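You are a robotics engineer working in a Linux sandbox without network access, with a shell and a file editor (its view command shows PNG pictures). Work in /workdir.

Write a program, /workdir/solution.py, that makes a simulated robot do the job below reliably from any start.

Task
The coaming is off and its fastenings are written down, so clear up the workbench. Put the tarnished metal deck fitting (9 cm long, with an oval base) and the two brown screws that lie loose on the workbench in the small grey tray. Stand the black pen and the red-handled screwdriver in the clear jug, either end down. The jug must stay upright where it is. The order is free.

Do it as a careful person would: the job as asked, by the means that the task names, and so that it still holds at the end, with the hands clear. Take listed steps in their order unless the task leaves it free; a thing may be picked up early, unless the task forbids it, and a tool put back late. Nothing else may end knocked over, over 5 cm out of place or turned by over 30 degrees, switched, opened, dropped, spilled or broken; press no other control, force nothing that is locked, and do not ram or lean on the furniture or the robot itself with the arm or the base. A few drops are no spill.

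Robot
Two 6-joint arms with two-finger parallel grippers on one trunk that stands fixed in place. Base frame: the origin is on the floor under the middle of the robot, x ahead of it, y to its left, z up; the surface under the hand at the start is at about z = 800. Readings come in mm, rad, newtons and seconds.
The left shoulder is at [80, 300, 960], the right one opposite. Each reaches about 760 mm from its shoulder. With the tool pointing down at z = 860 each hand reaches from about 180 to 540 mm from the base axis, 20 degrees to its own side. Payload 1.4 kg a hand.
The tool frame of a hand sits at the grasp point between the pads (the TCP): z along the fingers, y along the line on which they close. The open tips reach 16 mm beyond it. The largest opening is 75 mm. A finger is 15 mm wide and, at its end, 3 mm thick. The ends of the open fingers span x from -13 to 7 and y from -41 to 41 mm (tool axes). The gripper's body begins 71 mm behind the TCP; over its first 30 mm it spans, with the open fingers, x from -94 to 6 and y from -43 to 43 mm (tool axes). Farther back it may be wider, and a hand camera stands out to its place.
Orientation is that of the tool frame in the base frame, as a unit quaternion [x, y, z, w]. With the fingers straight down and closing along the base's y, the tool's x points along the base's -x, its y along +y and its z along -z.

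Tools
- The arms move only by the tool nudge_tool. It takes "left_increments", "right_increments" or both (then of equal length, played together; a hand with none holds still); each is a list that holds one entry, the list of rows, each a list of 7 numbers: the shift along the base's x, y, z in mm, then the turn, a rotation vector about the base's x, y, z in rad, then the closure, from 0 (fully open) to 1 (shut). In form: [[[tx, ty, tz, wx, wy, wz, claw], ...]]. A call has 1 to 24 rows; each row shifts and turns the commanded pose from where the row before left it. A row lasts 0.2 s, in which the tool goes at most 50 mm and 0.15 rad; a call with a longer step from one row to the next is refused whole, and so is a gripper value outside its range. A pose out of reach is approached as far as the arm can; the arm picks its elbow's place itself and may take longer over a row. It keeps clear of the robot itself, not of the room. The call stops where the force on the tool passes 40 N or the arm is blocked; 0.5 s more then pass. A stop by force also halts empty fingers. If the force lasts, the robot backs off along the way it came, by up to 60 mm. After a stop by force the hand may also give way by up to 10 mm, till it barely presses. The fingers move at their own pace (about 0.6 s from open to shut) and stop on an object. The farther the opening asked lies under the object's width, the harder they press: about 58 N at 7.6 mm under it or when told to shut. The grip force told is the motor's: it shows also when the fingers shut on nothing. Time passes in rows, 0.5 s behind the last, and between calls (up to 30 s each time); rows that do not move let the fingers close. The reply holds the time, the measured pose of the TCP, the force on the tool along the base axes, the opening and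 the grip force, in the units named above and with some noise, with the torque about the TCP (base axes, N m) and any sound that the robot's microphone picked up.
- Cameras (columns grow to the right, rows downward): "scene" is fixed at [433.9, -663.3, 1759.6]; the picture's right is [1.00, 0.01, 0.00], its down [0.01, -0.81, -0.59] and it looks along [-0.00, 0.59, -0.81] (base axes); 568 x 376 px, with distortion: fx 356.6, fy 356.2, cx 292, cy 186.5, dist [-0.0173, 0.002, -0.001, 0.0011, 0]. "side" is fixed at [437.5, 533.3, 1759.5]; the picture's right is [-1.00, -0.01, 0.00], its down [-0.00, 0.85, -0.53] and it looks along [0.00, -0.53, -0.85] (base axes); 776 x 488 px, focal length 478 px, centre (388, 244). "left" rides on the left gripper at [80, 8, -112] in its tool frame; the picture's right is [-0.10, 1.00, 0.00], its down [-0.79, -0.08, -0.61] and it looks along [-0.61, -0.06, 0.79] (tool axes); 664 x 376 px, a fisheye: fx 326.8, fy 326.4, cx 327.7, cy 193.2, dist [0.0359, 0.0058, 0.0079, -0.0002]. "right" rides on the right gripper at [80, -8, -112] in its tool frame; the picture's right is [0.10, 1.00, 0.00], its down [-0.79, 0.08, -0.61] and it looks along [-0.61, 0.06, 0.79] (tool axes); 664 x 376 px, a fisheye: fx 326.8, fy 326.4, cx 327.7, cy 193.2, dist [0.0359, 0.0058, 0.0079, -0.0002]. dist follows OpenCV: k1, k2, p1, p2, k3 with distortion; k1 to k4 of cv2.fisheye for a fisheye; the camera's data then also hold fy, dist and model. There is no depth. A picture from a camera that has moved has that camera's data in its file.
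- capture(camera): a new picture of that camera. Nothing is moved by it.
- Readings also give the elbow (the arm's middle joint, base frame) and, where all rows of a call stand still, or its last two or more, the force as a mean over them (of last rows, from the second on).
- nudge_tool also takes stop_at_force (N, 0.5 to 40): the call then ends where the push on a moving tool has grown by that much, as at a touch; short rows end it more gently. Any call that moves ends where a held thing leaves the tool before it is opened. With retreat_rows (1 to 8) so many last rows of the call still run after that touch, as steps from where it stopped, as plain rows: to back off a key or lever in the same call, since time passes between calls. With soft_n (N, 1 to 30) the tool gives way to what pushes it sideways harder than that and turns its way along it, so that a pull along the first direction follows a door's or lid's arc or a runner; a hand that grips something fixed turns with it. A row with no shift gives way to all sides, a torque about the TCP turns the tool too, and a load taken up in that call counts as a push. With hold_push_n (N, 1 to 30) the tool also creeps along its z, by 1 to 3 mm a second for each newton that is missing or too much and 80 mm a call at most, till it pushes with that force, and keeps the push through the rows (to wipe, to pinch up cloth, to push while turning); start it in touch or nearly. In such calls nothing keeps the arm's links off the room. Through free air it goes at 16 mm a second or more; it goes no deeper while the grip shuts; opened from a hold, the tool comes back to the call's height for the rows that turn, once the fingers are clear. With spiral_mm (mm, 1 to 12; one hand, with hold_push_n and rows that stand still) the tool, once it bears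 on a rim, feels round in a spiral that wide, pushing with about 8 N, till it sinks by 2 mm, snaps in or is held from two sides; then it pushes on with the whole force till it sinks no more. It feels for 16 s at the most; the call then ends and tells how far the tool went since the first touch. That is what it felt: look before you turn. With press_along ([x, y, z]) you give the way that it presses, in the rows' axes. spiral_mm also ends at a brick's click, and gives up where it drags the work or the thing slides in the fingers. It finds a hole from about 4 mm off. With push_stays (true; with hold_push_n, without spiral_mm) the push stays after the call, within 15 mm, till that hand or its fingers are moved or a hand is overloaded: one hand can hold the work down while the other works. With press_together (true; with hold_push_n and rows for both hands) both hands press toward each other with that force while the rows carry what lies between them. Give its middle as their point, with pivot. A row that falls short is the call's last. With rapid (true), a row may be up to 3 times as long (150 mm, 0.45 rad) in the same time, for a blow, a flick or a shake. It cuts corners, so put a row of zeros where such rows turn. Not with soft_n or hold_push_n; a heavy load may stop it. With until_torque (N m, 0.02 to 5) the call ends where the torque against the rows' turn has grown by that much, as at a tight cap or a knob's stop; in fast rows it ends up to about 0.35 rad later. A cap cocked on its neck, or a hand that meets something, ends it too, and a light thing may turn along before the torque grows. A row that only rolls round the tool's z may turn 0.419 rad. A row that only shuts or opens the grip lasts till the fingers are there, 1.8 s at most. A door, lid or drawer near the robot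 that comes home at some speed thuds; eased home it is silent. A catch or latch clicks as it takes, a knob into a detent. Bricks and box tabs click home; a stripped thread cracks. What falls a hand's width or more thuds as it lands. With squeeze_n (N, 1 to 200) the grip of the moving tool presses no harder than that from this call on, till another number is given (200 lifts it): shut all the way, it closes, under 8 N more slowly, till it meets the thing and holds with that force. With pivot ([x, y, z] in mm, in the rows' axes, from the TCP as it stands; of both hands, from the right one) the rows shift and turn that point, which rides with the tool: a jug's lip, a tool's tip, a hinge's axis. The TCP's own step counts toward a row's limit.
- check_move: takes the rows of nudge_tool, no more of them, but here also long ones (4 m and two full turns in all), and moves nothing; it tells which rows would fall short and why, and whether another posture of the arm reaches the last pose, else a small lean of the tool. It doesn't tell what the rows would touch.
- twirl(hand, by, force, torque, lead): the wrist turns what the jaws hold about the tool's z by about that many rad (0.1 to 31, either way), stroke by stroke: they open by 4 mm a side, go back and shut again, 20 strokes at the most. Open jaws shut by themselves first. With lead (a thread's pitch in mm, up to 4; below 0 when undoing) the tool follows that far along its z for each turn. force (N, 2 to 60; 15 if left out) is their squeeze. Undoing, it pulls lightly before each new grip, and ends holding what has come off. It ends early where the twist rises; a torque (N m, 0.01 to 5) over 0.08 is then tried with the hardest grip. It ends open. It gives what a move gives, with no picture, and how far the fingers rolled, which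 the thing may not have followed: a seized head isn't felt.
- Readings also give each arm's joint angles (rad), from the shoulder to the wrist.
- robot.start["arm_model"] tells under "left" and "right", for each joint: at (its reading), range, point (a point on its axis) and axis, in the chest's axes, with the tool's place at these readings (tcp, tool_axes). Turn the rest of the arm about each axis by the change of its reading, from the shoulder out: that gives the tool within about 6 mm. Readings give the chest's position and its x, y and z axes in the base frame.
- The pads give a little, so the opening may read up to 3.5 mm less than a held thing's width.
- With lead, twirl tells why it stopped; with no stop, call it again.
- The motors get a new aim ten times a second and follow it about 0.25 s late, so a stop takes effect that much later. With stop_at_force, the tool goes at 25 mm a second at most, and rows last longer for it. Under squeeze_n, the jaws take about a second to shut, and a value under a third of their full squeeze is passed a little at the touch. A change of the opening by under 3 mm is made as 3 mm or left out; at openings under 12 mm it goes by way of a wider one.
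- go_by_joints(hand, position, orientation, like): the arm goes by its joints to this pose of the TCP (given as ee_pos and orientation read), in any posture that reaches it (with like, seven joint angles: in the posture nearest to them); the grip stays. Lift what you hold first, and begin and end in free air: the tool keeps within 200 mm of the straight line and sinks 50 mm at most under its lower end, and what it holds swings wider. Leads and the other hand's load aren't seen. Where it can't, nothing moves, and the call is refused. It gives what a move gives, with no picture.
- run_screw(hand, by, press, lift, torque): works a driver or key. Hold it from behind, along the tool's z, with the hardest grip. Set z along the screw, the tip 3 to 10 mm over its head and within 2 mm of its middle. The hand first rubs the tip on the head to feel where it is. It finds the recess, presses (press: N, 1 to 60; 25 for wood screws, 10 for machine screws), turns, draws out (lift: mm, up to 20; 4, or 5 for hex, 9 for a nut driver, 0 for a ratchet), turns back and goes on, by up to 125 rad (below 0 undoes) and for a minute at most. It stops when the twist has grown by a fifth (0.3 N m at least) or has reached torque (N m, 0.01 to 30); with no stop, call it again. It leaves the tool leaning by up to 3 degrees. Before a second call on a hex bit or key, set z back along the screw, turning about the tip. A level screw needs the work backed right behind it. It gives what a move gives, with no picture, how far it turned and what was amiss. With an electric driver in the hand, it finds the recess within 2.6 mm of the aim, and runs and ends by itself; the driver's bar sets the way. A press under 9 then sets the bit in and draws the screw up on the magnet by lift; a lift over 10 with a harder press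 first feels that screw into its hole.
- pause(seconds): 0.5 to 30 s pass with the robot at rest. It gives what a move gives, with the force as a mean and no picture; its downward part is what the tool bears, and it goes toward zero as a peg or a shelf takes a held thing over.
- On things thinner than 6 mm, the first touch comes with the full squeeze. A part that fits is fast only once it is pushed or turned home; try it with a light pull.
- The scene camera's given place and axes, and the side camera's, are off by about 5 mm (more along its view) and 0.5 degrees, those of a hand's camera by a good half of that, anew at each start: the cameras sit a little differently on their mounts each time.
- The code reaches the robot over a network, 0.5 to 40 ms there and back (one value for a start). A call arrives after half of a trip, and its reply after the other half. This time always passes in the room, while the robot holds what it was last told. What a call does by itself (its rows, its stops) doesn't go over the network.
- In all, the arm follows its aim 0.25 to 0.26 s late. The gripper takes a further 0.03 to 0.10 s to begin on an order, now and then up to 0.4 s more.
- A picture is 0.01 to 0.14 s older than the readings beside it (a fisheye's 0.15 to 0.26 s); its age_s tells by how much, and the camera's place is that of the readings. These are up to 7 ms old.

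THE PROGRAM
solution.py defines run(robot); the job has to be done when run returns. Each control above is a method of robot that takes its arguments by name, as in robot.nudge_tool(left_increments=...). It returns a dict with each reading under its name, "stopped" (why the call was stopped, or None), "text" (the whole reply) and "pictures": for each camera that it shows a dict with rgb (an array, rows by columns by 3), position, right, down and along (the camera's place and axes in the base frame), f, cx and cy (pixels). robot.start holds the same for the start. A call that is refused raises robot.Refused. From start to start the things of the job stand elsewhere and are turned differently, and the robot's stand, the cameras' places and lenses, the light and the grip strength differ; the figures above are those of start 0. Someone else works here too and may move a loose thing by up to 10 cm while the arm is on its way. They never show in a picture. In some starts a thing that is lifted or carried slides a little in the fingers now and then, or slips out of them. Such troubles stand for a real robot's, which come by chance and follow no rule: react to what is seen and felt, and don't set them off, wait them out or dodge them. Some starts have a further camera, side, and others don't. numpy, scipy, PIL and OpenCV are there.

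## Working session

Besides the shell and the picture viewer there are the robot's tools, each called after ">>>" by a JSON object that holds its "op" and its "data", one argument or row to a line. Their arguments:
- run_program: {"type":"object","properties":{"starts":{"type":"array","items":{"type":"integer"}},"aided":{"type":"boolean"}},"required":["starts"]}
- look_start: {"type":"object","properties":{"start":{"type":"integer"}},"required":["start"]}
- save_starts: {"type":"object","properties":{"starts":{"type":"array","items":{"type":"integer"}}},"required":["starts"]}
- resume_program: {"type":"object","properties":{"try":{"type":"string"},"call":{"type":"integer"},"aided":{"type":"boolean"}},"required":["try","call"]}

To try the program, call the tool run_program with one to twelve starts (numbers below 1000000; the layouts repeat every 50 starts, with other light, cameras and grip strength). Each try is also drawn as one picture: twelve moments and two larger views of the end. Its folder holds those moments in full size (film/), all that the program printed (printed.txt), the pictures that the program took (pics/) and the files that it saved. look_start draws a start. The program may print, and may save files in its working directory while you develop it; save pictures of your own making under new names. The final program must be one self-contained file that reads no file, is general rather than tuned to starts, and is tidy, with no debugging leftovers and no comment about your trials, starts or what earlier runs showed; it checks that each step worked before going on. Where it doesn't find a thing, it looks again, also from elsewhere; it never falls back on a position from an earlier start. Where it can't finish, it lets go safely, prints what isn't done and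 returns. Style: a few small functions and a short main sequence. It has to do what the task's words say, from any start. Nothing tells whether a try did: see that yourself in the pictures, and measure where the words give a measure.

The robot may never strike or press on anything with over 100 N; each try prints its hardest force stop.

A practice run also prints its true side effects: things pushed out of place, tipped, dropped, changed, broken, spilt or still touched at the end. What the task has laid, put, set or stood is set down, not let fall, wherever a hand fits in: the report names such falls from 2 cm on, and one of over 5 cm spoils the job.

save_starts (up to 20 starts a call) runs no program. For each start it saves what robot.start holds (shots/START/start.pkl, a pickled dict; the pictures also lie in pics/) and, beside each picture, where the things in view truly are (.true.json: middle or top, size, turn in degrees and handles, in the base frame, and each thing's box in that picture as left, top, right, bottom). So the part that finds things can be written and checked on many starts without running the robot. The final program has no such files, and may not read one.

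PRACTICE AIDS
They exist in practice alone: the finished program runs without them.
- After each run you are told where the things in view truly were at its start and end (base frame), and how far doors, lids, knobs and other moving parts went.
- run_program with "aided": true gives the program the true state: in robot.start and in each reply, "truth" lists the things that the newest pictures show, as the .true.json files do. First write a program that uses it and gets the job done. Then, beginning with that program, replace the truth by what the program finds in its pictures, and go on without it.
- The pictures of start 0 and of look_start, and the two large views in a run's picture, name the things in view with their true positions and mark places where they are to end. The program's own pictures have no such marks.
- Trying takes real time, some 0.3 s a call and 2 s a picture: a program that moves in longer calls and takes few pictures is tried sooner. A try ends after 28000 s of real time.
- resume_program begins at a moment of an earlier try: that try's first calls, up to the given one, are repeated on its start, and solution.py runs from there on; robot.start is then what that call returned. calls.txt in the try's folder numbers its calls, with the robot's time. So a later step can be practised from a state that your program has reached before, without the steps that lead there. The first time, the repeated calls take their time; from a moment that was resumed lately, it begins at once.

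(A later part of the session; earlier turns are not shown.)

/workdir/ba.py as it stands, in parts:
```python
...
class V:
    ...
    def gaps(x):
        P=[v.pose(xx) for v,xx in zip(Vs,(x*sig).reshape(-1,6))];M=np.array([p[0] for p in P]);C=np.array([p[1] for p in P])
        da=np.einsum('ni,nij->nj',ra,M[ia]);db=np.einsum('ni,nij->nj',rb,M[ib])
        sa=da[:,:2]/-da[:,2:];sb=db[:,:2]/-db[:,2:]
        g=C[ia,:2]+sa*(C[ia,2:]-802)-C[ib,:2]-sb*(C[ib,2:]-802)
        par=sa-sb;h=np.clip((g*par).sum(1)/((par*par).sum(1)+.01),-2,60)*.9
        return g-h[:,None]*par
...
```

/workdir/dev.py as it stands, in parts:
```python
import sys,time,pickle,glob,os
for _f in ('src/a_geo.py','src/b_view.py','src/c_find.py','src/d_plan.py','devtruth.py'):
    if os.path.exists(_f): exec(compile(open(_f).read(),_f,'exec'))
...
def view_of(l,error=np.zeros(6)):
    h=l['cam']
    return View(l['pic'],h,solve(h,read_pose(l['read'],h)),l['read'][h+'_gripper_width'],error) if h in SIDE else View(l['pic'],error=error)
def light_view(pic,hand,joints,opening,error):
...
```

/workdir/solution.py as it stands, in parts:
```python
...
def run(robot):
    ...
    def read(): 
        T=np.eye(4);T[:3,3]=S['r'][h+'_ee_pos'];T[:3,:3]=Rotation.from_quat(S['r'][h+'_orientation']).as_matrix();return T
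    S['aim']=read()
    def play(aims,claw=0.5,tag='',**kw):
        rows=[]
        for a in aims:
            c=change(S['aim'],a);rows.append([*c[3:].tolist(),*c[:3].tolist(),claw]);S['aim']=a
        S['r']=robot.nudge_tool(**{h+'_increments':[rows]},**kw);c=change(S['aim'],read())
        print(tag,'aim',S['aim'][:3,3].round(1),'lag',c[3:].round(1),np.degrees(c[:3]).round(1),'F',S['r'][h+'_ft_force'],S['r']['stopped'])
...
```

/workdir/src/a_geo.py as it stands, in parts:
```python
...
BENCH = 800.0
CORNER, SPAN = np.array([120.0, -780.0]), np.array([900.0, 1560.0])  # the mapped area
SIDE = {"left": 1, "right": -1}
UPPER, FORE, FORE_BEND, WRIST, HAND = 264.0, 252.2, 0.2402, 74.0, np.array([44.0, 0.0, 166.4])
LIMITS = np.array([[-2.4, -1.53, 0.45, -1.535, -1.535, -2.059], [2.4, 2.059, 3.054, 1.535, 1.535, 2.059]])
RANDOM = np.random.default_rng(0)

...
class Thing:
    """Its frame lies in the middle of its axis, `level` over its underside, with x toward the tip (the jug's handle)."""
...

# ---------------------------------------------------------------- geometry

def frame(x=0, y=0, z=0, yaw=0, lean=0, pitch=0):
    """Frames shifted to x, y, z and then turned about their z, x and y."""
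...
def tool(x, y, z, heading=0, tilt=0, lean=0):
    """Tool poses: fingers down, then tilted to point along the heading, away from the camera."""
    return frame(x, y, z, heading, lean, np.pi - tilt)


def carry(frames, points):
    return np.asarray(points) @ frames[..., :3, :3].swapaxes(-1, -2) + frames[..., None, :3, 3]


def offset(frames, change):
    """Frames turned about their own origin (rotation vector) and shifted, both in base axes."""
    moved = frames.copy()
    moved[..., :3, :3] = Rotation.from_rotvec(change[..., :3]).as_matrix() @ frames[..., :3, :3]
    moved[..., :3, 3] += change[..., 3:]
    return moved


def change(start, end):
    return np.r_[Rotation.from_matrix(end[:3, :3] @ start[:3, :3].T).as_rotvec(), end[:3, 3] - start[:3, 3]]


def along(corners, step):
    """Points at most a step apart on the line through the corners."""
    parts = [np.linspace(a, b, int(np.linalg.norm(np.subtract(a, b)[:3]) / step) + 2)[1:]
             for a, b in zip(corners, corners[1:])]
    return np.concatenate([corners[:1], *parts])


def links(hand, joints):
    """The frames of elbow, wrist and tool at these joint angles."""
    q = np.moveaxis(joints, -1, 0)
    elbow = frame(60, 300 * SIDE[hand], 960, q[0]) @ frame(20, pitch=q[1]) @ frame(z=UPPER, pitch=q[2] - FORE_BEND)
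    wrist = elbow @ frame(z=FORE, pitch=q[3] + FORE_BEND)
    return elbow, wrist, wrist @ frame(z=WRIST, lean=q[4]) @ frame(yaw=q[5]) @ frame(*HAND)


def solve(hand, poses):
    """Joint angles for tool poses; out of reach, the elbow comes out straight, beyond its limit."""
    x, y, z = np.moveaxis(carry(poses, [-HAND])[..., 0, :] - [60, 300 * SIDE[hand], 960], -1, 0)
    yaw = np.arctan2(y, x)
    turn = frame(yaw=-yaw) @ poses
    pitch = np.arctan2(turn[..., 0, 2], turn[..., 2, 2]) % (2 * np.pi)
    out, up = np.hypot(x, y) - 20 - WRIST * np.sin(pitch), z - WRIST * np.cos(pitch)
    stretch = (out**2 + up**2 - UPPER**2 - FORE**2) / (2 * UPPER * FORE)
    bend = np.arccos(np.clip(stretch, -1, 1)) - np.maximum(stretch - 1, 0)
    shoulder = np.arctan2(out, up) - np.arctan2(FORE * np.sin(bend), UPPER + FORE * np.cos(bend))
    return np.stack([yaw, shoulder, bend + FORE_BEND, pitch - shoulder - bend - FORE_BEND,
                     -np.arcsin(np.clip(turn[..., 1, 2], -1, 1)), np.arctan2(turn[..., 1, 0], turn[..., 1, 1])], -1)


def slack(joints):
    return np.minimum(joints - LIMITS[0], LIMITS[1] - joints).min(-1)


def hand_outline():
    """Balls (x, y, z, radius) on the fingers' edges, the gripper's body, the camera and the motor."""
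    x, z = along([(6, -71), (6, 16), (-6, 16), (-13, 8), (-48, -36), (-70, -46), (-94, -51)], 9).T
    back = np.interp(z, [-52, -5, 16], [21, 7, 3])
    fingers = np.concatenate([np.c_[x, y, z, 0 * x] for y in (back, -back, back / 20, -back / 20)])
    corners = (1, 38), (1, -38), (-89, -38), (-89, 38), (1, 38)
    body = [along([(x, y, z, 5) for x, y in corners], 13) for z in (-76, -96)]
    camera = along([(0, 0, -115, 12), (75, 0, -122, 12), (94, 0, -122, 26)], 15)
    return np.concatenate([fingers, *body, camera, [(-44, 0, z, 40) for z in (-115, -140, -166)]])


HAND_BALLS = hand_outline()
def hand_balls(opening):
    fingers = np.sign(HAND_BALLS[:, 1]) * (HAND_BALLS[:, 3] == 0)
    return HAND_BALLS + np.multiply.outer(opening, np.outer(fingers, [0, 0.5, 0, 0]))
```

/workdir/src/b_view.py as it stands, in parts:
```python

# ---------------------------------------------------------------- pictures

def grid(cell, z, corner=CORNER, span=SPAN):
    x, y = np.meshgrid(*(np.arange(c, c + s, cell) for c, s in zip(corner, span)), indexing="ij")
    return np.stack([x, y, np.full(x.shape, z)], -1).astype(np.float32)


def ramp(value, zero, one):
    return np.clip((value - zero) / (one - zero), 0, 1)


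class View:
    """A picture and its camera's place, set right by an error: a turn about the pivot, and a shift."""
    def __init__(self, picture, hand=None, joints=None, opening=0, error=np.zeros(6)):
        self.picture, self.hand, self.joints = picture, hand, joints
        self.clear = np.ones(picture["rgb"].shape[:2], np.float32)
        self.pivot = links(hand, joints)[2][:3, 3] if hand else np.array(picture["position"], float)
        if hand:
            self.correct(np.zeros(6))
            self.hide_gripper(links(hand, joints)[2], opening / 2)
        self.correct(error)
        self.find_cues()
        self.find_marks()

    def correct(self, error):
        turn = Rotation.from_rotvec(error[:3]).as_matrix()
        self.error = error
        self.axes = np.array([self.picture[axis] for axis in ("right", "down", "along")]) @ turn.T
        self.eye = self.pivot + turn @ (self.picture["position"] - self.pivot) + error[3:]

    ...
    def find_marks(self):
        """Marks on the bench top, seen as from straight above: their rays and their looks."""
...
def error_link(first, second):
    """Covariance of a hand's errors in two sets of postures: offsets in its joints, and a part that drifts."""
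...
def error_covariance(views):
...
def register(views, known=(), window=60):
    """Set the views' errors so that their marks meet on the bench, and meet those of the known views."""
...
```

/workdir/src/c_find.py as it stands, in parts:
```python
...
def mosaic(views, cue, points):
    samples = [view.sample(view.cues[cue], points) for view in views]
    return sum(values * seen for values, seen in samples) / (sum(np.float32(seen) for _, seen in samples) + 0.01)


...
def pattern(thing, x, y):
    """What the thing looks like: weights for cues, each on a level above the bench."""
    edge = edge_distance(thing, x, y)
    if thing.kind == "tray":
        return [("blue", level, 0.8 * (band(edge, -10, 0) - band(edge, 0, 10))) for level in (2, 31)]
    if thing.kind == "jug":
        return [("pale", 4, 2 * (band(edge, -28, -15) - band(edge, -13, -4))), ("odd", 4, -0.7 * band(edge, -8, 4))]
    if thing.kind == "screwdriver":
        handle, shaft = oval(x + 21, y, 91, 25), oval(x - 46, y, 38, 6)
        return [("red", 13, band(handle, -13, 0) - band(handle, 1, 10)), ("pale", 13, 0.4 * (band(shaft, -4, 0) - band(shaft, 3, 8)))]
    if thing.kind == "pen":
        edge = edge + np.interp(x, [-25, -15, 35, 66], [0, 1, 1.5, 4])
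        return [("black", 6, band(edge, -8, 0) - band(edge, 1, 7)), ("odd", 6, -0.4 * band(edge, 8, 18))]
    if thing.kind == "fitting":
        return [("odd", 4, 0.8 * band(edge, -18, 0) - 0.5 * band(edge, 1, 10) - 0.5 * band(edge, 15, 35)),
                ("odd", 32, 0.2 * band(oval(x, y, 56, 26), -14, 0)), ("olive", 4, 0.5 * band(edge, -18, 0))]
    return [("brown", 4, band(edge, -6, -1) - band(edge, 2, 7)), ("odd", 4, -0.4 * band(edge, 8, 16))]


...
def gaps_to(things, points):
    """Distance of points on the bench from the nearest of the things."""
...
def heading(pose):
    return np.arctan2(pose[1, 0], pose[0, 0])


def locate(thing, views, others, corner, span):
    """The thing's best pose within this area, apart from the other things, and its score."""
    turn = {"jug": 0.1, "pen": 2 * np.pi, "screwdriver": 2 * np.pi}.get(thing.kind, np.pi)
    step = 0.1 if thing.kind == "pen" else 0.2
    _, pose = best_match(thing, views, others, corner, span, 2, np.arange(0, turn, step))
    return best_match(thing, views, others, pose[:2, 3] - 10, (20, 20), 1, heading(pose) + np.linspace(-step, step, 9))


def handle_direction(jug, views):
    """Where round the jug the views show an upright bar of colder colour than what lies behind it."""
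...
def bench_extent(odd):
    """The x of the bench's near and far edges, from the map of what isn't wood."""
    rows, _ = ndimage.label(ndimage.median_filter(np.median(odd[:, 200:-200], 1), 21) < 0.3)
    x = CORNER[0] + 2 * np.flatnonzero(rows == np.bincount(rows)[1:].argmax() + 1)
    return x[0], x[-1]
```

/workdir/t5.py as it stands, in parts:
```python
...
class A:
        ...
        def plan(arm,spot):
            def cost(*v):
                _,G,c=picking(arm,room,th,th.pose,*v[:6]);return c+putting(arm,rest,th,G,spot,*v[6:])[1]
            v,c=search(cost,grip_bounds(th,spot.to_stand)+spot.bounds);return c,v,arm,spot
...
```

View /workdir/v/a.png

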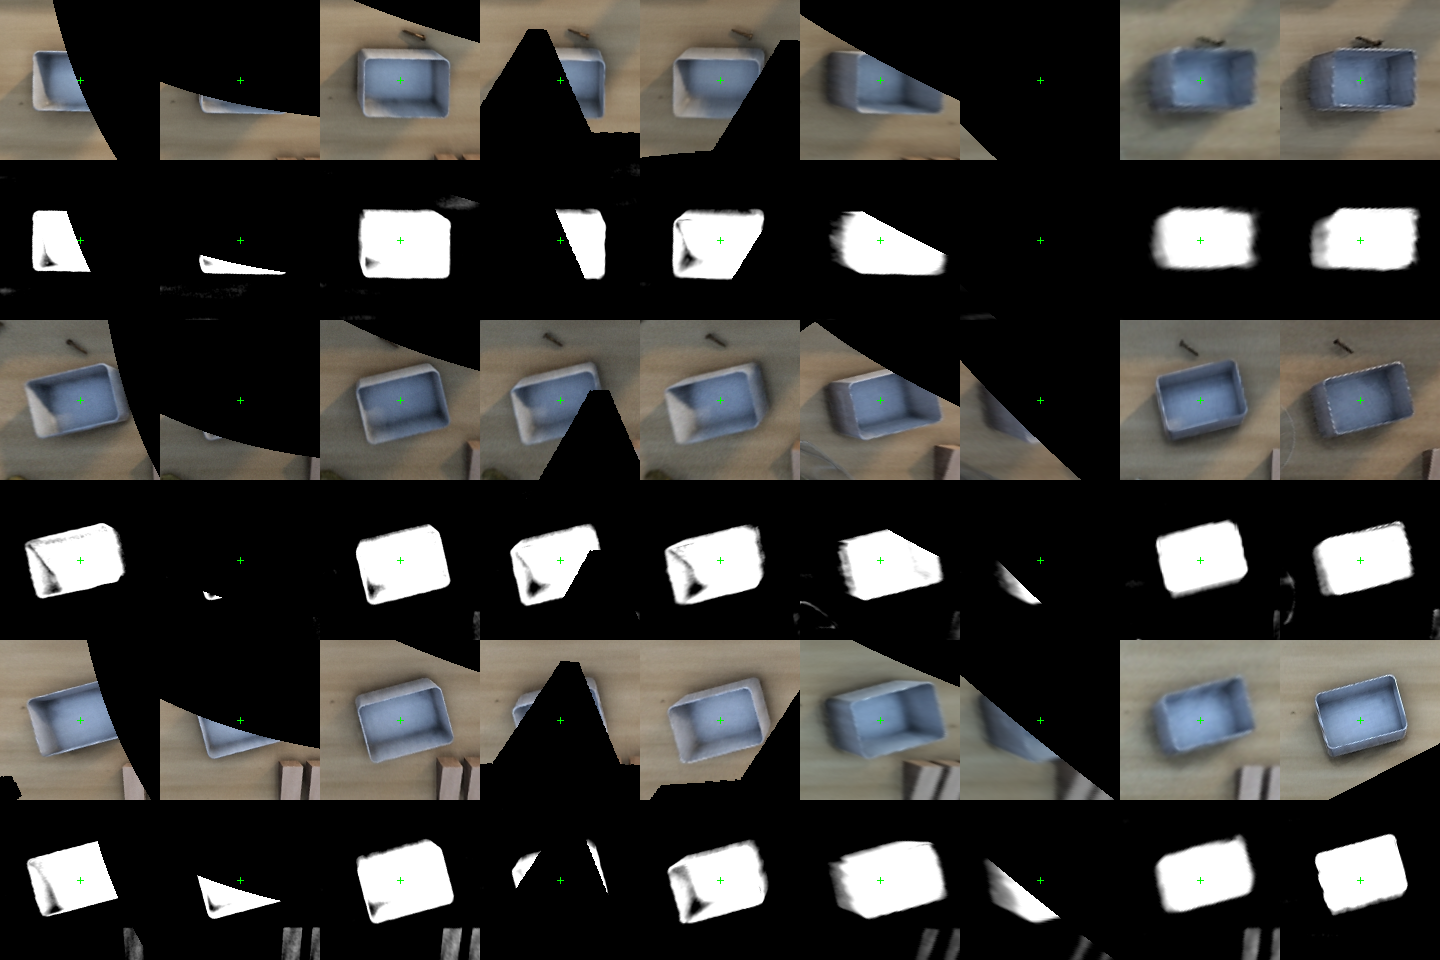

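```bash
cd /workdir; python3 - <<'E'
s=open('src/a_geo.py').read()
a=s.index('def links');b=s.index('def solve')
s=s[:a]+'''def tool_at(hand, joints):
    q = np.moveaxis(joints, -1, 0)
    elbow = frame(60, 300 * SIDE[hand], 960, q[0]) @ frame(20, pitch=q[1]) @ frame(z=UPPER, pitch=q[2] - FORE_BEND)
    wrist = elbow @ frame(z=FORE, pitch=q[3] + FORE_BEND) @ frame(z=WRIST, lean=q[4])
    return wrist @ frame(yaw=q[5]) @ frame(*HAND)


'''+s[b:]
s=s.replace("(-115, -140, -166)","(-115, -140, -166, -200)")
open('src/a_geo.py','w').write(s)
s=open('src/b_view.py').read()
s=s.replace("links(hand, joints)[2]","tool_at(hand, joints)")
open('src/b_view.py','w').write(s)
s=open('src/c_find.py').read()
s=s.replace('[("pale", 4, 2 *','[("pale", 6, 2 *').replace('("odd", 4, -0.7','("odd", 6, -0.7')
open('src/c_find.py','w').write(s)
E
cat > src/d_plan.py <<'E'


# ---------------------------------------------------------------- planning

IMPOSSIBLE = 1000
HOVER = 70


def outline(thing):
    """Balls (x, y, z, radius) that outline the thing in its own frame."""
    l, w = thing.length / 2, thing.width / 2
    if thing.kind == "tray":
        return along([(x * (l - 2), y * (w - 2), 30, 2) for x, y in ((1, 1), (1, -1), (-1, -1), (-1, 1), (1, 1))], 2)
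    if thing.kind == "jug":
        rim = [((w - 2) * np.cos(turn), (w - 2) * np.sin(turn), 143, 2) for turn in np.linspace(0, 2 * np.pi, 150)]
        return np.r_[rim, along([(w + 10, 0, 125, 11), (w + 35, 0, 125, 11)], 5)]
    body = along([(w - l, 0, 0, w), (l - w, 0, 0, w)], 8)
    return np.r_[body, body + [0, 0, 28, -3]] if thing.kind == "fitting" else body


def carry_balls(frames, balls):
    points = carry(frames, balls[..., :3])
    return np.concatenate([points, np.broadcast_to(balls[..., 3:], (*points.shape[:-1], 1))], -1)


class Room:
    """What the arm has to keep off: a height map, kept as one distance map for each height."""

    def __init__(self, things, clutter=False):
        tops = np.zeros((SPAN / 2).astype(int), np.float32) + np.float32(BENCH + 48) * clutter
        tops[:10] = BENCH + 240  # the robot's own trunk
        balls = [ball for thing in things for ball in carry_balls(thing.pose, outline(thing))]
        for x, y, z, radius in sorted(balls, key=lambda ball: ball[2] + ball[3]):
            cell = np.round(([x, y] - CORNER) / 2).astype(int)
            cv2.circle(tops, cell[::-1].tolist(), round(radius / 2), 16 * round((z + radius + 4) / 16), -1)
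        self.tops = np.unique(tops)[1:]
        self.gaps = 2 * np.dstack([cv2.distanceTransform(np.uint8(tops < top), cv2.DIST_L2, 5) for top in self.tops])

    def clearance(self, balls):
        cells = np.round((balls[..., :2] - CORNER) / 2).clip(0, SPAN / 2 - 1).astype(int)
        above = np.maximum(np.float32(balls[..., 2:3]) - self.tops, 0)
        return (np.sqrt((self.gaps[cells[..., 0], cells[..., 1]]**2 + above**2).min(-1)) - balls[..., 3]).min(-1)

    def free_air(self, balls):
        return np.minimum(self.clearance(balls), (balls[..., 2] - balls[..., 3]).min(-1) - BENCH)


def search(cost, bounds, rounds=16, size=200):
    """The cheapest parameters within the bounds that breeding from random samples finds, and their cost."""
    low, high = np.transpose(bounds)
    samples = RANDOM.uniform(low, high, (5 * size, len(low)))
    costs = cost(*samples.T)
    for spread in np.geomspace(0.4, 0.03, rounds):
        best = np.argsort(costs)[:size // 5]
        mother, father = samples[RANDOM.choice(best, (2, size))]
        dice = RANDOM.random(mother.shape)
        young = np.where(dice < 0.25, father, mother) + (dice > 0.6) * RANDOM.normal(0, spread * (high - low), dice.shape)
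        young = young.clip(low, high)
        samples, costs = np.r_[samples[best], young], np.r_[costs[best], cost(*young.T)]
    return samples[costs.argmin()], costs.min()


def shortfall(value, needed, wanted):
    """No cost from the wanted value up, 10 at the needed one, IMPOSSIBLE below it."""
    lack = np.maximum(wanted - value, 0) / (wanted - needed)
    return np.where(lack > 1, IMPOSSIBLE * lack, 10 * lack**2)


def descent_cost(arm, room, poses, opening, rise):
    """How hard it is to come straight down to these tool poses."""
    reach = np.minimum(slack(arm.joints(poses)), slack(arm.joints(frame(z=rise) @ poses)))
    balls = carry_balls(poses, hand_balls(opening))
    over_bench = (balls[..., 2] - balls[..., 3] - BENCH)[..., HAND_BALLS[:, 2] < -30].min(-1)
    return shortfall(reach, 0.03, 0.3) + shortfall(room.clearance(balls), 3, 18) + shortfall(over_bench, 10, 24)


def grip_bounds(thing, to_stand):
    """Ranges of a grip's place along the thing, side, tilt, lean, skew and opening."""
    end, opening = 12 - thing.length / 2, (thing.width + 12, min(thing.width + 40, 74))
    if to_stand:  # by its blunt end and tilted back, so that it sticks far out of the fingers
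        return [(end, end + 4), (1, 1), (-0.45, -0.2), (-0.25, 0.25), (-0.15, 0.15), opening]
    place = {"screw": (0, 0), "fitting": (-8, 8), "pen": (end + 5, 35), "screwdriver": (end + 5, 0)}[thing.kind]
    return [place, (0, 1), (-0.3, 0.75), (-0.35, 0.35), (-0.8, 0.8), opening]


def picking(arm, room, thing, pose, place, side, tilt, lean, skew, opening):
    """Tool poses that pick up the thing at this pose, the grips (tool in the thing's frame), and their cost."""
    grips = tool(place, 0, 0, np.pi * np.round(side), tilt, lean) @ frame(z=-14)
    tips = carry(grips, [(x, y * (thing.width / 2 + 2), 16) for x in (-6, 6) for y in (-1, 1)])
    grips = frame(z=-thing.level - tips[..., 2].min(-1)) @ grips
    poses = pose @ frame(place, yaw=skew) @ frame(-place) @ grips
    care = {"fitting": 3, "screw": 2}.get(thing.kind, 1)
    awkward = care * ((lean / 0.2)**2 + (skew / 0.35)**2) + (tilt / 0.5)**2 + (place / 40)**2
    return poses, grips, awkward + descent_cost(arm, room, poses, opening, HOVER)


def lying(thing, x, y, floor, yaw, lean, pitch):
    """Poses in which the thing just touches the floor, and what its slope costs."""
    raised = (thing.length * np.abs(np.sin(pitch)) + thing.width * np.abs(np.sin(lean))) / 2
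    return frame(x, y, floor + thing.level + raised, yaw, lean, pitch), (raised / 3.5)**2


class InTray:
    """Screws go to one end of the tray, which leaves room for the fitting."""
    bounds, rise, to_stand = [(-50, 50), (-30, 30), (-np.pi, np.pi), (-0.4, 0.4), (-0.5, 0.5)], HOVER, False

    def poses(self, thing, x, y, *turns):
        poses, cost = lying(thing, x, y, 2, *turns)
        return thing.goal.pose @ poses, cost + (thing.kind == "screw") * (50 - x) / 6


class InJug:
    """Tip down on the jug's floor and a little slanted, so that the hand clears the rim."""
    bounds, rise, to_stand = [(0, 24), (-np.pi, np.pi), (0, 2 * np.pi), (-0.3, 0.3), (0, 0.45)], 160, True

    def poses(self, thing, radius, bearing, yaw, lean, slant):
        x, y = thing.goal.pose[0, 3] + radius * np.cos(bearing), thing.goal.pose[1, 3] + radius * np.sin(bearing)
        poses = frame(x, y, BENCH + 6, yaw, lean, np.pi / 2 - slant) @ frame(-thing.length / 2)
        return poses, (radius / 20)**2 + (lean / 0.2)**2


class OnBench:
    """A stop on the way, from where the arm nearest to the goal gets a good grip."""
    bounds = [(260, 560), (-450, 450), (-np.pi, np.pi), (-0.3, 0.3), (-0.15, 0.15), (0, 1)]
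    rise, to_stand = HOVER, False

    def __init__(self, next_arm, room):
        self.next_arm, self.room = next_arm, room

    def poses(self, thing, x, y, yaw, lean, pitch, side):
        poses, cost = lying(thing, x, y, BENCH, yaw, lean, pitch)
        grip = (12 - thing.length / 2, 1, -0.42) if thing.goal.kind == "jug" else (0, side, 0.2)
        again = picking(self.next_arm, self.room, thing, frame(x, y, BENCH + thing.level, yaw), *grip, 0, 0, thing.width + 36)[2]
        return poses, 10 + cost + again + shortfall(self.room.clearance(carry_balls(poses, outline(thing))), 15, 50)


def putting(arm, room, contents, thing, grips, spot, *values):
    """Tool poses that put the gripped thing down at the spot, and their cost. The goal's contents may be touched."""
    poses, cost = spot.poses(thing, *values)
    load, opening = carry_balls(poses, outline(thing)), thing.width + 10
    crowded = np.minimum(contents.clearance(load), contents.clearance(carry_balls(poses @ grips, hand_balls(opening))))
    cost = cost + shortfall(room.clearance(load), 1, 10) + 5 * ramp(crowded, 8, -12)
    return poses @ grips, cost + descent_cost(arm, room, poses @ grips, opening, spot.rise)


def plan_look(arm, room, thing, next_pose):
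    """A tool pose near the next one from which the hand's camera sees the thing well, past the fingers and their load."""
    nearest = 170 + 1.1 * thing.length * (thing.goal is None)
    aside = 0.5 * (arm.load is not None)

    def poses(yaw, tilt, lean, distance, down, across):
        ray = frame(pitch=-down) @ frame(lean=across) @ frame(z=distance)
        return tool(*thing.pose[:3, 3], yaw, tilt, lean) @ frame(*-(CAMERA + ray[..., :3, 3]).T)

    def cost(*values):
        tools = poses(*values)
        joints, sight = arm.joints(tools), carry(tools, [CAMERA])[:, 0] - thing.pose[:3, 3]
        ray = thing.pose[:3, 3] + [0, 0, 8] + sight[:, None] * np.linspace(0, 1, 25)[:, None]
        hidden = ramp(room.clearance(np.dstack([ray, np.zeros(ray.shape[:2])])), 15, 0)
        slant = np.linalg.norm(sight[:, :2], axis=1) / sight[:, 2]
        framing = ((values[4] - 0.34) / 0.08)**2 + ((np.abs(values[5]) - aside) / 0.15)**2 + values[3] / 60
        return (shortfall(slack(joints), 0.03, 0.2) + shortfall(room.free_air(carry_balls(tools, arm.balls())), 15, 45)
                + 10 * hidden + 2 * slant**2 + framing + 2 * ((joints - arm.joints(next_pose))**2).sum(1))

    values, least = search(cost, [(-np.pi, np.pi), (-0.5, 0.8), (-0.4, 0.4), (nearest, 480), (0.2, 0.5), (-0.7, 0.7)], 12, 150)
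    require(least < IMPOSSIBLE, f"there is no view of the {thing.kind}")
    return poses(*values)


def plan_route(arm, room, start, end):
    """Joint angles along a curve from start to end that bends up or aside as far as the room asks."""
    t = np.linspace(0, 1, 21)[:, None]

    def curves(*bends):
        first, second = np.moveaxis(np.reshape(np.transpose(bends), (-1, 2, 1, 6)), 1, 0)
        return start + t * (end - start) + 3 * t * (1 - t) * ((1 - t) * first + t * second)

    def free_air(joints):
        return room.free_air(carry_balls(arm.poses(joints.reshape(-1, 6)), arm.balls())).reshape(len(joints), -1)

    def cost(*bends):
        joints = curves(*bends)
        tight = (np.maximum(45 - free_air(joints), 0)**3).mean(1) / 1000
        return tight + np.square(bends).sum(0) + IMPOSSIBLE * np.maximum(-slack(joints[:, 1:]).min(1), 0)

    bends = np.zeros(12)
    if cost(*bends[:, None])[0] > 0.2:
        bends = search(cost, [(-0.4, 0.4), (-0.9, 0.1), (-0.6, 0.6), (-0.8, 0.5), (-0.2, 0.2), (0, 0)] * 2, 8, 40)[0]
    free = free_air(curves(*bends))[0]
    require(free.min() >= min(0, free[0], free[-1]), "there is no free way")
    return curves(*bends)[0]
E
cat > src/e_act.py <<'E'


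# ---------------------------------------------------------------- one arm

class Arm:
    """Moves in true poses: what its camera's views have shown about the errors of its readings is made up for."""

    def __init__(self, robot, hand):
        self.robot, self.hand, self.reading = robot, hand, robot.start
        self.aim, self.opening, self.load = self.read(), self.width(), None
        self.learn([])

    def read(self):
        pose = frame(*self.reading[f"{self.hand}_ee_pos"])
        pose[:3, :3] = Rotation.from_quat(self.reading[f"{self.hand}_orientation"]).as_matrix()
        return pose

    def width(self):
        return self.reading[f"{self.hand}_gripper_width"]

    def learn(self, views):
        own = [view for view in views if view.hand == self.hand]
        self.postures = np.reshape([view.joints for view in own], (-1, 6))
        self.weights = np.linalg.solve(error_covariance(own), np.ravel([view.error for view in own])) if own else []

    def errors(self, joints):
        return (error_link(joints.reshape(-1, 6), self.postures) @ self.weights).reshape(joints.shape)

    def joints(self, poses):
        return solve(self.hand, offset(poses, -self.errors(solve(self.hand, poses))))

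    def poses(self, joints):
        return offset(tool_at(self.hand, joints), self.errors(joints))

    def pose(self):
        return self.poses(solve(self.hand, self.read()))

    def balls(self):
        return hand_balls(self.opening) if self.load is None else np.r_[hand_balls(self.width()), self.load]

    def play(self, aims, **options):
        """Send the tool through these poses; tells why it stopped, if it did."""
        steps = [change(a, b) for a, b in zip([self.aim, *aims], aims)]
        rows = [[*step[3:].tolist(), *step[:3].tolist(), float(np.clip(1 - self.opening / 75, 0, 1))] for step in steps]
        for first in range(0, len(rows), 24):
            self.reading = self.robot.nudge_tool(**{f"{self.hand}_increments": [rows[first:first + 24]]}, **options)
            if self.reading["stopped"]:
                self.aim = self.read()
                return self.reading["stopped"]
            self.aim = aims[first:first + 24][-1]

    def rows(self, corners, pace):
        """Aims from the present one through the corners, evenly spaced and at most `pace` mm apart."""
        corners = [self.aim, *corners]
        steps = np.array([change(a, b) for a, b in zip(corners, corners[1:])])
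        lengths = np.maximum(350 * np.linalg.norm(steps[:, :3], axis=1), np.linalg.norm(steps[:, 3:], axis=1)) + 1e-6
        marks = np.r_[0, np.cumsum(lengths)]
        places = np.interp(np.linspace(0, marks[-1], int(marks[-1] / pace) + 2)[1:], marks, range(len(marks)))
        return [offset(corners[i], steps[i] * (place - i)) for place in places for i in [int(np.ceil(place)) - 1]]

    def follow(self, corners, pace=35):
        stopped = self.play(self.rows(corners, pace))
        require(not stopped, stopped)

    def travel(self, room, pose):
        self.follow(tool_at(self.hand, plan_route(self, room, solve(self.hand, self.aim), self.joints(pose))))

    def aim_for(self, pose):
        return tool_at(self.hand, self.joints(pose))

    def touch_down(self, pose):
        """Go straight down till something is touched near this pose; tells how far above it that was."""
        self.follow([self.aim_for(frame(z=24) @ pose)], 16)
        self.aim = self.read()  # from here on, the lag is made up for
        self.play(self.rows([self.aim_for(frame(z=z) @ pose) for z in (20, -14)], 5), stop_at_force=5)
        self.aim = self.read()
        return self.pose()[2, 3] - pose[2, 3]

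    def grip(self, opening):
        self.opening = opening
        self.play([self.aim] * 3)

    def rise(self, height):
        self.follow([frame(z=height) @ self.aim], 16)

    def view(self):
        self.reading = self.robot.pause(seconds=0.5)
        joints = solve(self.hand, self.read())
        picture = self.robot.capture(camera=self.hand)["pictures"][self.hand]
        return View(picture, self.hand, joints, self.width(), self.errors(joints))


# ---------------------------------------------------------------- the job

SURE = {"tray": 0.4, "screwdriver": 0.55, "jug": 0.3, "pen": 0.17, "fitting": 0.25, "screw": 0.28}  # least scores
LOOKOUTS = (470, 330, -1.05, 0.35), (450, 170, -0.26, 0.25), (300, 100, -0.44, 0.04), (270, 290, 0, 0), (290, 440, 0, 0)


class Job:
    def __init__(self, robot):
        self.robot, self.views, self.clutter = robot, [], False
        self.arms = [Arm(robot, hand) for hand in SIDE]
        tray, jug = Thing("tray", 130, 90, 0), Thing("jug", 120, 120, 0)
        self.loose = [Thing("screw", 37, 10, 4, tray), Thing("screw", 37, 10, 4, tray), Thing("fitting", 86, 35, 3, tray),
                      Thing("pen", 132, 12, 5.5, jug), Thing("screwdriver", 133, 26, 13, jug)]
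        self.things = sorted([tray, jug, *self.loose], key=lambda thing: list(SURE).index(thing.kind))

    def others(self, thing=None):
        return [other for other in self.things if other is not thing and other.pose is not None and not other.done]

    def room(self, without=None):
        return Room(self.others(without), self.clutter)

    def nearest_arm(self, thing):
        return min(self.arms, key=lambda arm: abs(thing.pose[1, 3] - 300 * SIDE[arm.hand]))

    def park(self, arms):
        for arm in arms:
            pose = tool(290, 440 * SIDE[arm.hand], 1005)
            if np.linalg.norm(arm.pose()[:3, 3] - pose[:3, 3]) > 40:
                arm.travel(self.room(), pose)

    def keep(self, views):
        self.views += views
        for arm in self.arms:
            arm.learn(self.views)

    def look_round(self):
        """Views of the whole bench, from above everything that stands on it; from other places each time."""
        self.park(self.arms)
        views, turn = [], RANDOM.uniform(-0.25, 0.25) * bool(self.views)
        for arm in self.arms:
            arm.opening, side = 0, SIDE[arm.hand]
            for x, y, yaw, tilt in LOOKOUTS:
                arm.travel(Room([]), tool(x, y * side, 1005, (yaw + turn) * side, tilt))
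                views.append(arm.view())
        for camera in sorted(set(self.robot.start["pictures"]) - set(SIDE)):
            views.append(View(self.robot.capture(camera=camera)["pictures"][camera]))
        register(views, self.views[:12], 160)
        for view in views:
            view.find_marks()
        register(views, self.views[:12])
        self.keep(views)
        return views

    def survey(self):
        """Find the goals, what still lies on the bench, and what else is in the way."""
        views = self.look_round()
        odd = mosaic(views, "odd", grid(2, BENCH + 5))
        self.near_edge, self.far_edge = bench_extent(odd)
        found = []
        for thing in self.things:
            score, pose = locate(thing, views, found, (self.near_edge, -600), (self.far_edge - self.near_edge, 1200))
            if score > SURE[thing.kind] + 0.1 * thing.done:
                thing.pose, thing.done = pose, False
                found.append(thing)
            elif not thing.done:
                thing.pose = None
            if thing.kind == "jug" and thing.pose is not None:
                thing.pose = frame(*pose[:3, 3], handle_direction(thing, views))
        points = grid(2, BENCH)
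        self.clutter = ndimage.binary_opening((odd > 0.6) & (gaps_to(found, points) > 15), np.ones((11, 11)))
        self.clutter |= (points[..., 0] < self.near_edge) | (points[..., 0] > self.far_edge + 5)

    def inspect(self, arm, thing, next_pose):
        """Look closely at where the thing was, till it is seen in the middle of the view; tells how far it has moved."""
        before, views = thing.pose, []
        for _ in range(3):
            arm.travel(self.room(), plan_look(arm, self.room(thing), thing, next_pose))
            view = arm.view()
            register([view], self.views, 30)
            self.keep([view])
            score, pose = locate(thing, [view], self.others(thing), thing.pose[:2, 3] - 120, (240, 240))
            require(score > SURE[thing.kind], f"the {thing.kind} isn't where it was")
            shift = np.linalg.norm(pose[:3, 3] - thing.pose[:3, 3])
            thing.pose = frame(*pose[:3, 3], heading(thing.pose)) if thing.kind == "jug" else pose
            if shift < 25:
                break
        return np.linalg.norm(thing.pose[:3, 3] - before[:3, 3])

    def spots(self, thing):
        return InJug() if thing.goal.kind == "jug" else InTray(), OnBench(self.nearest_arm(thing.goal), self.room(thing))

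    def plan_pick(self, thing):
        """The arm, tool pose, grip, opening and spot that bring the thing to its goal, or else nearer to it."""
        whole, rest, contents = self.room(), self.room(thing), Room([other for other in self.loose if other.done])
        plans = []
        for spot, arm in product(self.spots(thing), {self.nearest_arm(thing), self.nearest_arm(thing.goal)}):
            def cost(*values):
                _, grips, pick = picking(arm, whole, thing, thing.pose, *values[:6])
                return pick + putting(arm, rest, contents, thing, grips, spot, *values[6:])[1]
            values, least = search(cost, grip_bounds(thing, spot.to_stand) + spot.bounds)
            plans.append((least, arm, *picking(arm, whole, thing, thing.pose, *values[:6])[:2], values[5], spot))
        least, *plan = min(plans, key=lambda plan: plan[0])
        require(least < IMPOSSIBLE, f"there is no good grip on the {thing.kind}")
        return plan

    def plan_put(self, arm, thing, grip, spot):
        rest, contents = self.room(thing), Room([other for other in self.loose if other.done])
        values, least = search(lambda *values: putting(arm, rest, contents, thing, grip, spot, *values)[1], spot.bounds)
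        require(least < IMPOSSIBLE, f"there is no room for the {thing.kind}")
        return putting(arm, rest, contents, thing, grip, spot, *values)[0]

    def pick(self, thing):
        arm, pose, _, opening, _ = self.plan_pick(thing)
        self.park([other for other in self.arms if other is not arm])
        arm.opening = opening
        self.inspect(arm, thing, frame(z=HOVER) @ pose)
        picker, pose, grip, arm.opening, spot = self.plan_pick(thing)
        require(picker is arm, "the other arm is better placed")
        arm.travel(self.room(), frame(z=HOVER) @ pose)
        if arm.touch_down(pose) < 10:
            arm.grip(0)
        arm.rise(HOVER)
        require(arm.opening == 0 and arm.width() > 1, f"the {thing.kind} wasn't gripped")
        arm.load, thing.pose = carry_balls(np.linalg.inv(grip), outline(thing)), None
        return arm, grip, spot

    def put(self, arm, thing, grip, spot):
        pose = self.plan_put(arm, thing, grip, spot)
        if not isinstance(spot, OnBench):
            self.inspect(arm, thing.goal, frame(z=spot.rise) @ pose)
            pose = self.plan_put(arm, thing, grip, spot)
        arm.travel(self.room(), frame(z=spot.rise) @ pose)
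        high = arm.touch_down(pose)
        arm.grip(arm.width() + 14)
        arm.load, thing.pose, thing.done = None, pose @ np.linalg.inv(grip), not isinstance(spot, OnBench)
        arm.rise(spot.rise if spot.to_stand else HOVER)


def run(robot):
    job = Job(robot)
    for arm in job.arms:
        arm.rise(100)
    job.survey()
    for thing in job.loose:
        for _ in range(3):
            if thing.done or thing.pose is None:
                break
            try:
                arm, grip, spot = job.pick(thing)
                job.put(arm, thing, grip, spot)
            except Trouble as trouble:
                print(trouble)
                for arm in job.arms:
                    arm.load = None
    job.survey()
    print("not done:", [thing.kind for thing in job.loose if not thing.done])
E
python3 - <<'E'
s=open('/workdir/src/a_geo.py').read()
s=s.replace("RANDOM = np","CAMERA = np.array([80.0, 0.0, -112.0])  # in the tool's frame\nRANDOM = np")
s=s.replace('''# ---------------------------------------------------------------- geometry
''','''class Trouble(Exception):
    """A step that didn't work."""


def require(condition, problem):
    if not condition:
        raise Trouble(problem)


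# ---------------------------------------------------------------- geometry
''')
open('/workdir/src/a_geo.py','w').write(s)
E
cat > hooks.py <<'E'


# ======== dev hooks
import pickle as _pk, time as _tm, traceback as _tb
_LOG, _EV, _S = [], open('events.txt', 'w'), {}
def _say(*a): print('%6.1f' % _S.get('t', 0), *a, file=_EV, flush=True)
def _f(T): return '(%.0f,%.0f,%.0f|%.0f)' % (*T[:3, 3], np.degrees(np.arctan2(T[1, 0], T[0, 0])))
def _tf(T): return '(%.0f,%.0f,%.0f|h%.0f t%.0f l%.0f)' % (*T[:3, 3], np.degrees(np.arctan2(-T[0, 1], T[1, 1])), np.degrees(np.arctan2(-T[2, 0], -T[2, 2])), np.degrees(np.arcsin(T[2, 1])))
_NAMES = {'tray': 'screw tray', 'jug': 'measuring jug', 'screw': 'old bronze screw', 'fitting': 'fairlead', 'pen': 'black pen', 'screwdriver': 'red screwdriver'}
def _true(kind, near):
    c = [t for t in _S.get('truth') or [] if t['name'] == _NAMES[kind]]
    if not c: return ''
    t = min(c, key=lambda t: np.linalg.norm(np.subtract(t['centre'][:2], near[:2, 3])))
    a = np.radians(t['yaw']); p = np.array(t['centre'][:2]) - 20 * (kind == 'jug') * np.array([np.cos(a), np.sin(a)])
    per = 360 if kind in ('pen', 'screwdriver') else 180
    return 'off(%.0f,%.0f,%.0f) z%.0f tilt%s' % (*(near[:2, 3] - p), (np.degrees(np.arctan2(near[1, 0], near[0, 0]) - a) + 180 * (kind == 'pen') + per / 2) % per - per / 2, t['centre'][2], t.get('tilt'))
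class _Robot:
    def __init__(s, r): s.r, s.start = r, r.start
    def __getattr__(s, n):
        def call(**k):
            r = getattr(s.r, n)(**k)
            if 'time_s' in r: _S['t'] = r['time_s']
            if n == 'capture': _S['truth'] = r.get('truth')
            if r.get('stopped') and 'as much as was asked' not in r['stopped']: _say('STOPPED', r['stopped'])
            for line in r.get('text', '').split('\n'):
                if any(w in line for w in ('sound', 'thud', 'short', 'reach', 'click')): _say('TEXT', line[:200])
            return r
        return call
def _wrap(owner, name, after):
    old = owner[name] if isinstance(owner, dict) else getattr(owner, name)
    def new(*a, **k):
        try: r = old(*a, **k)
        except Trouble as e:
            if not getattr(e, 'said', 0): _say('TROUBLE', name, e); e.said = 1
            raise
        after(r, *a); return r
    if isinstance(owner, dict): owner[name] = new
    else: setattr(owner, name, new)
_vi = View.__init__
def _view_init(s, *a, **k):
    _vi(s, *a, **k); s.args = a[:4]; s.truth = _S.get('truth'); s.t = _S.get('t'); s.guess = s.error; _LOG.append(s)
View.__init__ = _view_init
_FINDS = []
def _loc(r, th, views, others, *a):
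    _FINDS.append((th.kind, [_LOG.index(v) for v in views], r, [(o.kind, o.pose) for o in others], a))
    e = views[0].error - views[0].guess
    _say('find', th.kind, 'v%d' % _LOG.index(views[0]), '%.2f' % r[0], _f(r[1]), _true(th.kind, r[1]), 'reg %.1fdeg %.1fmm' % (np.degrees(np.linalg.norm(e[:3])), np.linalg.norm(e[3:])) if len(views) == 1 else '')
_wrap(globals(), 'locate', _loc)
_wrap(globals(), 'search', lambda r, *a: _S.setdefault('costs', []).append(round(float(r[1]), 1)))
def _pp(r, job, th): _say('plan_pick', th.kind, r[0].hand, _tf(r[1]), 'open %.0f' % r[3], type(r[4]).__name__, _S['costs'][-4:]); _S['costs'] = []
_wrap(Job, 'plan_pick', _pp)
_wrap(Job, 'plan_put', lambda r, job, arm, th, grip, spot: _say('plan_put', type(spot).__name__, _tf(r), _S['costs'][-1], 'clear %.0f' % job.room(th).clearance(carry_balls(r, hand_balls(th.width + 10)))))
_wrap(Arm, 'touch_down', lambda r, arm, pose: _say('  touch high %.1f' % r, 'miss', change(pose, arm.pose())[3:5].round(1), np.degrees(change(pose, arm.pose())[:3]).round(1), 'stop' if arm.reading['stopped'] else 'NOTOUCH', 'w', arm.width()))
_wrap(Arm, 'grip', lambda r, arm, o: _say('  grip %.0f -> w %.1f f %.0f' % (o, arm.width(), arm.reading[arm.hand + '_grip_force'])))
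_wrap(Arm, 'rise', lambda r, arm, h: _say('  rose w %.1f' % arm.width()))
def _pr(r, arm, room, *a):
    fr = room.free_air(carry_balls(arm.poses(r), arm.balls()))
    if fr.min() < 25: _say('  route free %.0f (%.0f,%.0f)' % (fr.min(), fr[0], fr[-1]))
_wrap(globals(), 'plan_route', _pr)
for _n in ('pick', 'put', 'survey', 'inspect', 'park'): _wrap(Job, _n, lambda *a: None)
_run = run
def run(robot):
    t0 = _tm.process_time()
    try: _run(_Robot(robot))
    finally:
        _say('end cpu %.0f' % (_tm.process_time() - t0))
        _pk.dump(([(*(list(v.args) + [None, None, 0])[:4], v.error) if len(v.args) > 1 else (v.args[0], None, None, 0, v.error) for v in _LOG], [(v.t, v.truth) for v in _LOG], _FINDS), open('log.pkl', 'wb'))
E
cat > build.sh <<'E'
#!/bin/sh
cd /workdir; cat src/a_geo.py src/b_view.py src/c_find.py src/d_plan.py src/e_act.py > solution.py
[ "$1" = final ] || cat hooks.py >> solution.py
E
chmod +x build.sh; ./build.sh
cat > fake.py <<'E'
# crude offline stand-in: perfect arm, replays the nearest logged picture; only to catch crashes
import pickle,sys,os,numpy as np
os.makedirs('/tmp/fk',exist_ok=True)
L=pickle.load(open('runs/007_start50/log.pkl','rb'));st=pickle.load(open('shots/0/start.pkl','rb'))
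src=open('solution.py').read();os.chdir('/tmp/fk');G={};exec(compile(src,'solution.py','exec'),G)
Rot=G['Rotation']
class R:
    start=st;Refused=Exception
    def __init__(s): s.r={k:v for k,v in st.items()};s.r['stopped']=None;s.r['text']=''
    def nudge_tool(s,**k):
        for h in('left','right'):
            for row in k.get(h+'_increments',[[]])[0]:
                assert np.linalg.norm(row[:3])<=50 and np.linalg.norm(row[3:6])<=.15
                s.r[h+'_ee_pos']=np.add(s.r[h+'_ee_pos'],row[:3]);s.r[h+'_orientation']=(Rot.from_rotvec(row[3:6])*Rot.from_quat(s.r[h+'_orientation'])).as_quat();s.r[h+'_gripper_width']=max(75*(1-row[6]),5)
        return dict(s.r)
    def pause(s,**k): return dict(s.r)
    def capture(s,camera):
        c=[l for l in L[2:] if l['cam']==camera]
        l=min(c,key=lambda l:np.linalg.norm(np.subtract(l['read'][camera+'_ee_pos'],s.r[camera+'_ee_pos']))) if camera in('left','right') else c[0]
        return {'pictures':{camera:l['pic']},'truth':l['truth']}
G['run'](R())
E
timeout 500 python3 fake.py; cat /tmp/fk/events.txt | head -70
```

```text
the screw isn't where it was
the tray isn't where it was
the tray isn't where it was
the pen isn't where it was
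the screwdriver isn't where it was
the screwdriver isn't where it was
the screwdriver isn't where it was
not done: ['screw', 'screw', 'fitting', 'pen', 'screwdriver']
   0.0   rose w 74.9
   0.0   rose w 74.9
   0.0 find tray v0 0.65 (432,311,800|89) off(1,2,-0) z816 tilt0 
   0.0 find screwdriver v0 0.84 (462,-377,813|-88) off(-1,-1,0) z813 tilt0 
   0.0 find jug v0 0.53 (612,-19,800|-11) off(1,4,73) z872 tilt0 
   0.0 find pen v0 0.66 (583,-156,806|-15) off(-1,-1,0) z806 tilt0 
   0.0 find fitting v0 0.62 (642,193,803|40) off(-2,-6,-1) z820 tilt3 
   0.0 find screw v0 0.73 (434,47,804|46) off(2,2,2) z805 tilt0 
   0.0 find screw v0 0.52 (363,340,804|72) off(1,3,1) z805 tilt0 
   0.0 plan_pick screw left (433,47,816|h47 t2 l-1) open 49 InTray [2.8, 10.2]
   0.0 find screw v12 0.04 (421,35,804|135) off(-11,-10,-89) z805 tilt0 reg 0.6deg 5.8mm
   0.0 TROUBLE inspect the screw isn't where it was
   0.0 plan_pick screw left (434,47,816|h-133 t1 l0) open 47 InTray [3.3, 2.8, 10.2]
   0.0 find screw v13 0.48 (440,53,804|26) off(8,8,-18) z805 tilt0 reg 0.2deg 6.9mm
   0.0 plan_pick screw left (439,52,817|h25 t5 l0) open 46 InTray [3.2, 0.1, 2.8, 10.2]
   0.0   touch high -14.0 miss [0.1 0. ] [ 0.  0. -0.] NOTOUCH w 45.970281359289515
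   0.0   grip 0 -> w 5.0 f 0
   0.0   rose w 5.0
   0.0 plan_put InTray (434,347,819|h-91 t4 l0) 2.7 clear 18
   0.0 find tray v14 0.49 (432,286,800|89) off(1,-23,-0) z816 tilt0 reg 1.1deg 2.2mm
   0.0 find tray v15 0.49 (432,286,800|89) off(1,-23,-0) z816 tilt0 reg 0.3deg 1.1mm
   0.0 plan_put InTray (430,321,819|h-91 t5 l-0) 2.8 clear 18
   0.0   touch high -14.0 miss [-0.  0.] [ 0.  0. -0.] NOTOUCH w 5
   0.0   grip 19 -> w 19.0 f 0
   0.0   rose w 19.0
   0.0 plan_pick screw left (362,338,817|h73 t10 l-3) open 22 InTray [5.6, 2.8, 12.4, 16.9]
   0.0 find screw v16 0.77 (362,341,804|69) off(0,4,-2) z805 tilt0 reg 0.7deg 8.1mm
   0.0 plan_pick screw left (362,341,816|h76 t1 l-2) open 23 InTray [3.9, 0.1, 10.8, 15.7]
   0.0   touch high -14.1 miss [-0.1  0.2] [ 0.  0. -0.] NOTOUCH w 23.396768134113543
   0.0   grip 0 -> w 5.0 f 0
   0.0   rose w 5.0
   0.0 plan_put InTray (439,320,819|h-95 t1 l7) 4.9 clear 18
   0.0 find tray v17 0.28 (446,309,800|89) off(15,0,-0) z816 tilt0 reg 0.8deg 4.7mm
   0.0 TROUBLE inspect the tray isn't where it was
   0.0 plan_pick fitting left (630,184,817|h37 t37 l-3) open 74 OnBench [5.5, 0.2, 12.4, 12.3]
   0.0 find fitting v18 0.79 (633,186,803|6) off(-11,-13,-35) z820 tilt3 reg 0.7deg 8.3mm
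   0.0 plan_pick fitting left (623,186,817|h4 t29 l-2) open 74 InTray [5.0, 0.4, 10.2, 11.2]
   0.0   route free 16 (16,32)
   0.0   touch high -13.9 miss [ 0. -0.] [ 0. -0. -0.] NOTOUCH w 74.0
   0.0   grip 0 -> w 5.0 f 0
   0.0   rose w 5.0
   0.0 plan_put InTray (429,268,823|h57 t26 l2) 7.9 clear 8
   0.0 find tray v19 0.29 (446,309,800|89) off(15,0,-0) z816 tilt0 reg 0.7deg 6.8mm
   0.0 TROUBLE inspect the tray isn't where it was
   0.0 plan_pick pen right (568,-153,817|h-12 t21 l2) open 51 OnBench [7.9, 6.2, 2091.2, 13.2]
   0.0 find pen v20 0.85 (582,-156,806|-15) off(-2,-1,0) z806 tilt0 reg 0.4deg 10.8mm
   0.0 plan_pick pen right (568,-153,817|h-14 t22 l1) open 49 OnBench [4.3, 2073.6, 13.2]
   0.0   touch high -14.0 miss [ 0.1 -0.1] [-0.   0.1 -0. ] NOTOUCH w 48.649797019123255
   0.0   grip 0 -> w 5.0 f 0
   0.0   rose w 5.0
   0.0 plan_put OnBench (351,-86,817|h92 t22 l1) 12.5 clear 49
   0.0   touch high -14.0 miss [ 0. -0.] [-0.1  0.1  0. ] NOTOUCH w 5
   0.0   grip 19 -> w 19.0 f 0
   0.0   rose w 19.0
   0.0 plan_pick pen right (352,-130,818|h-80 t-18 l4) open 52 InJug [12.5, 0.1, 6.9, 12.5]
   0.0 find pen v21 0.21 (421,-42,806|-137) off(-163,113,-122) z806 tilt0 reg 2.1deg 4.0mm
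   0.0 find pen v22 0.29 (447,-41,806|-171) off(-137,114,-156) z806 tilt0 reg 0.7deg 6.0mm
   0.0 find pen v23 0.42 (574,-154,806|166) off(-10,1,-179) z806 tilt0 reg 0.8deg 9.8mm
   0.0 plan_pick pen right (564,-152,817|h-18 t22 l2) open 51 OnBench [0.2, 3.8, 6628.2, 13.2]
   0.0   touch high -13.9 miss [ 0.  -0.2] [-0.   0.1 -0. ] NOTOUCH w 50.62353390402913
   0.0   grip 0 -> w 5.0 f 0
   0.0   rose w 5.0
   0.0 plan_put OnBench (346,-270,817|h-86 t22 l2) 12.5 clear 37
   0.0   touch high -13.9 miss [ 0.  -0.4] [-0.1  0.  -0. ] NOTOUCH w 5
   0.0   grip 19 -> w 19.0 f 0
   0.0   rose w 19.0
   0.0 plan_pick pen right (352,-338,817|h-84 t-18 l-1) open 49 InJug [0.1, 12.5, 7.1, 12.5]
   0.0 find pen v24 0.23 (448,-300,806|168) off(-136,-145,-177) z806 tilt0 reg 1.3deg 7.5mm
   0.0 find pen v25 0.11 (568,-179,806|-45) off(-16,-24,-30) z806 tilt0 reg 1.6deg 8.8mm
   0.0 TROUBLE inspect the pen isn't where it was
```

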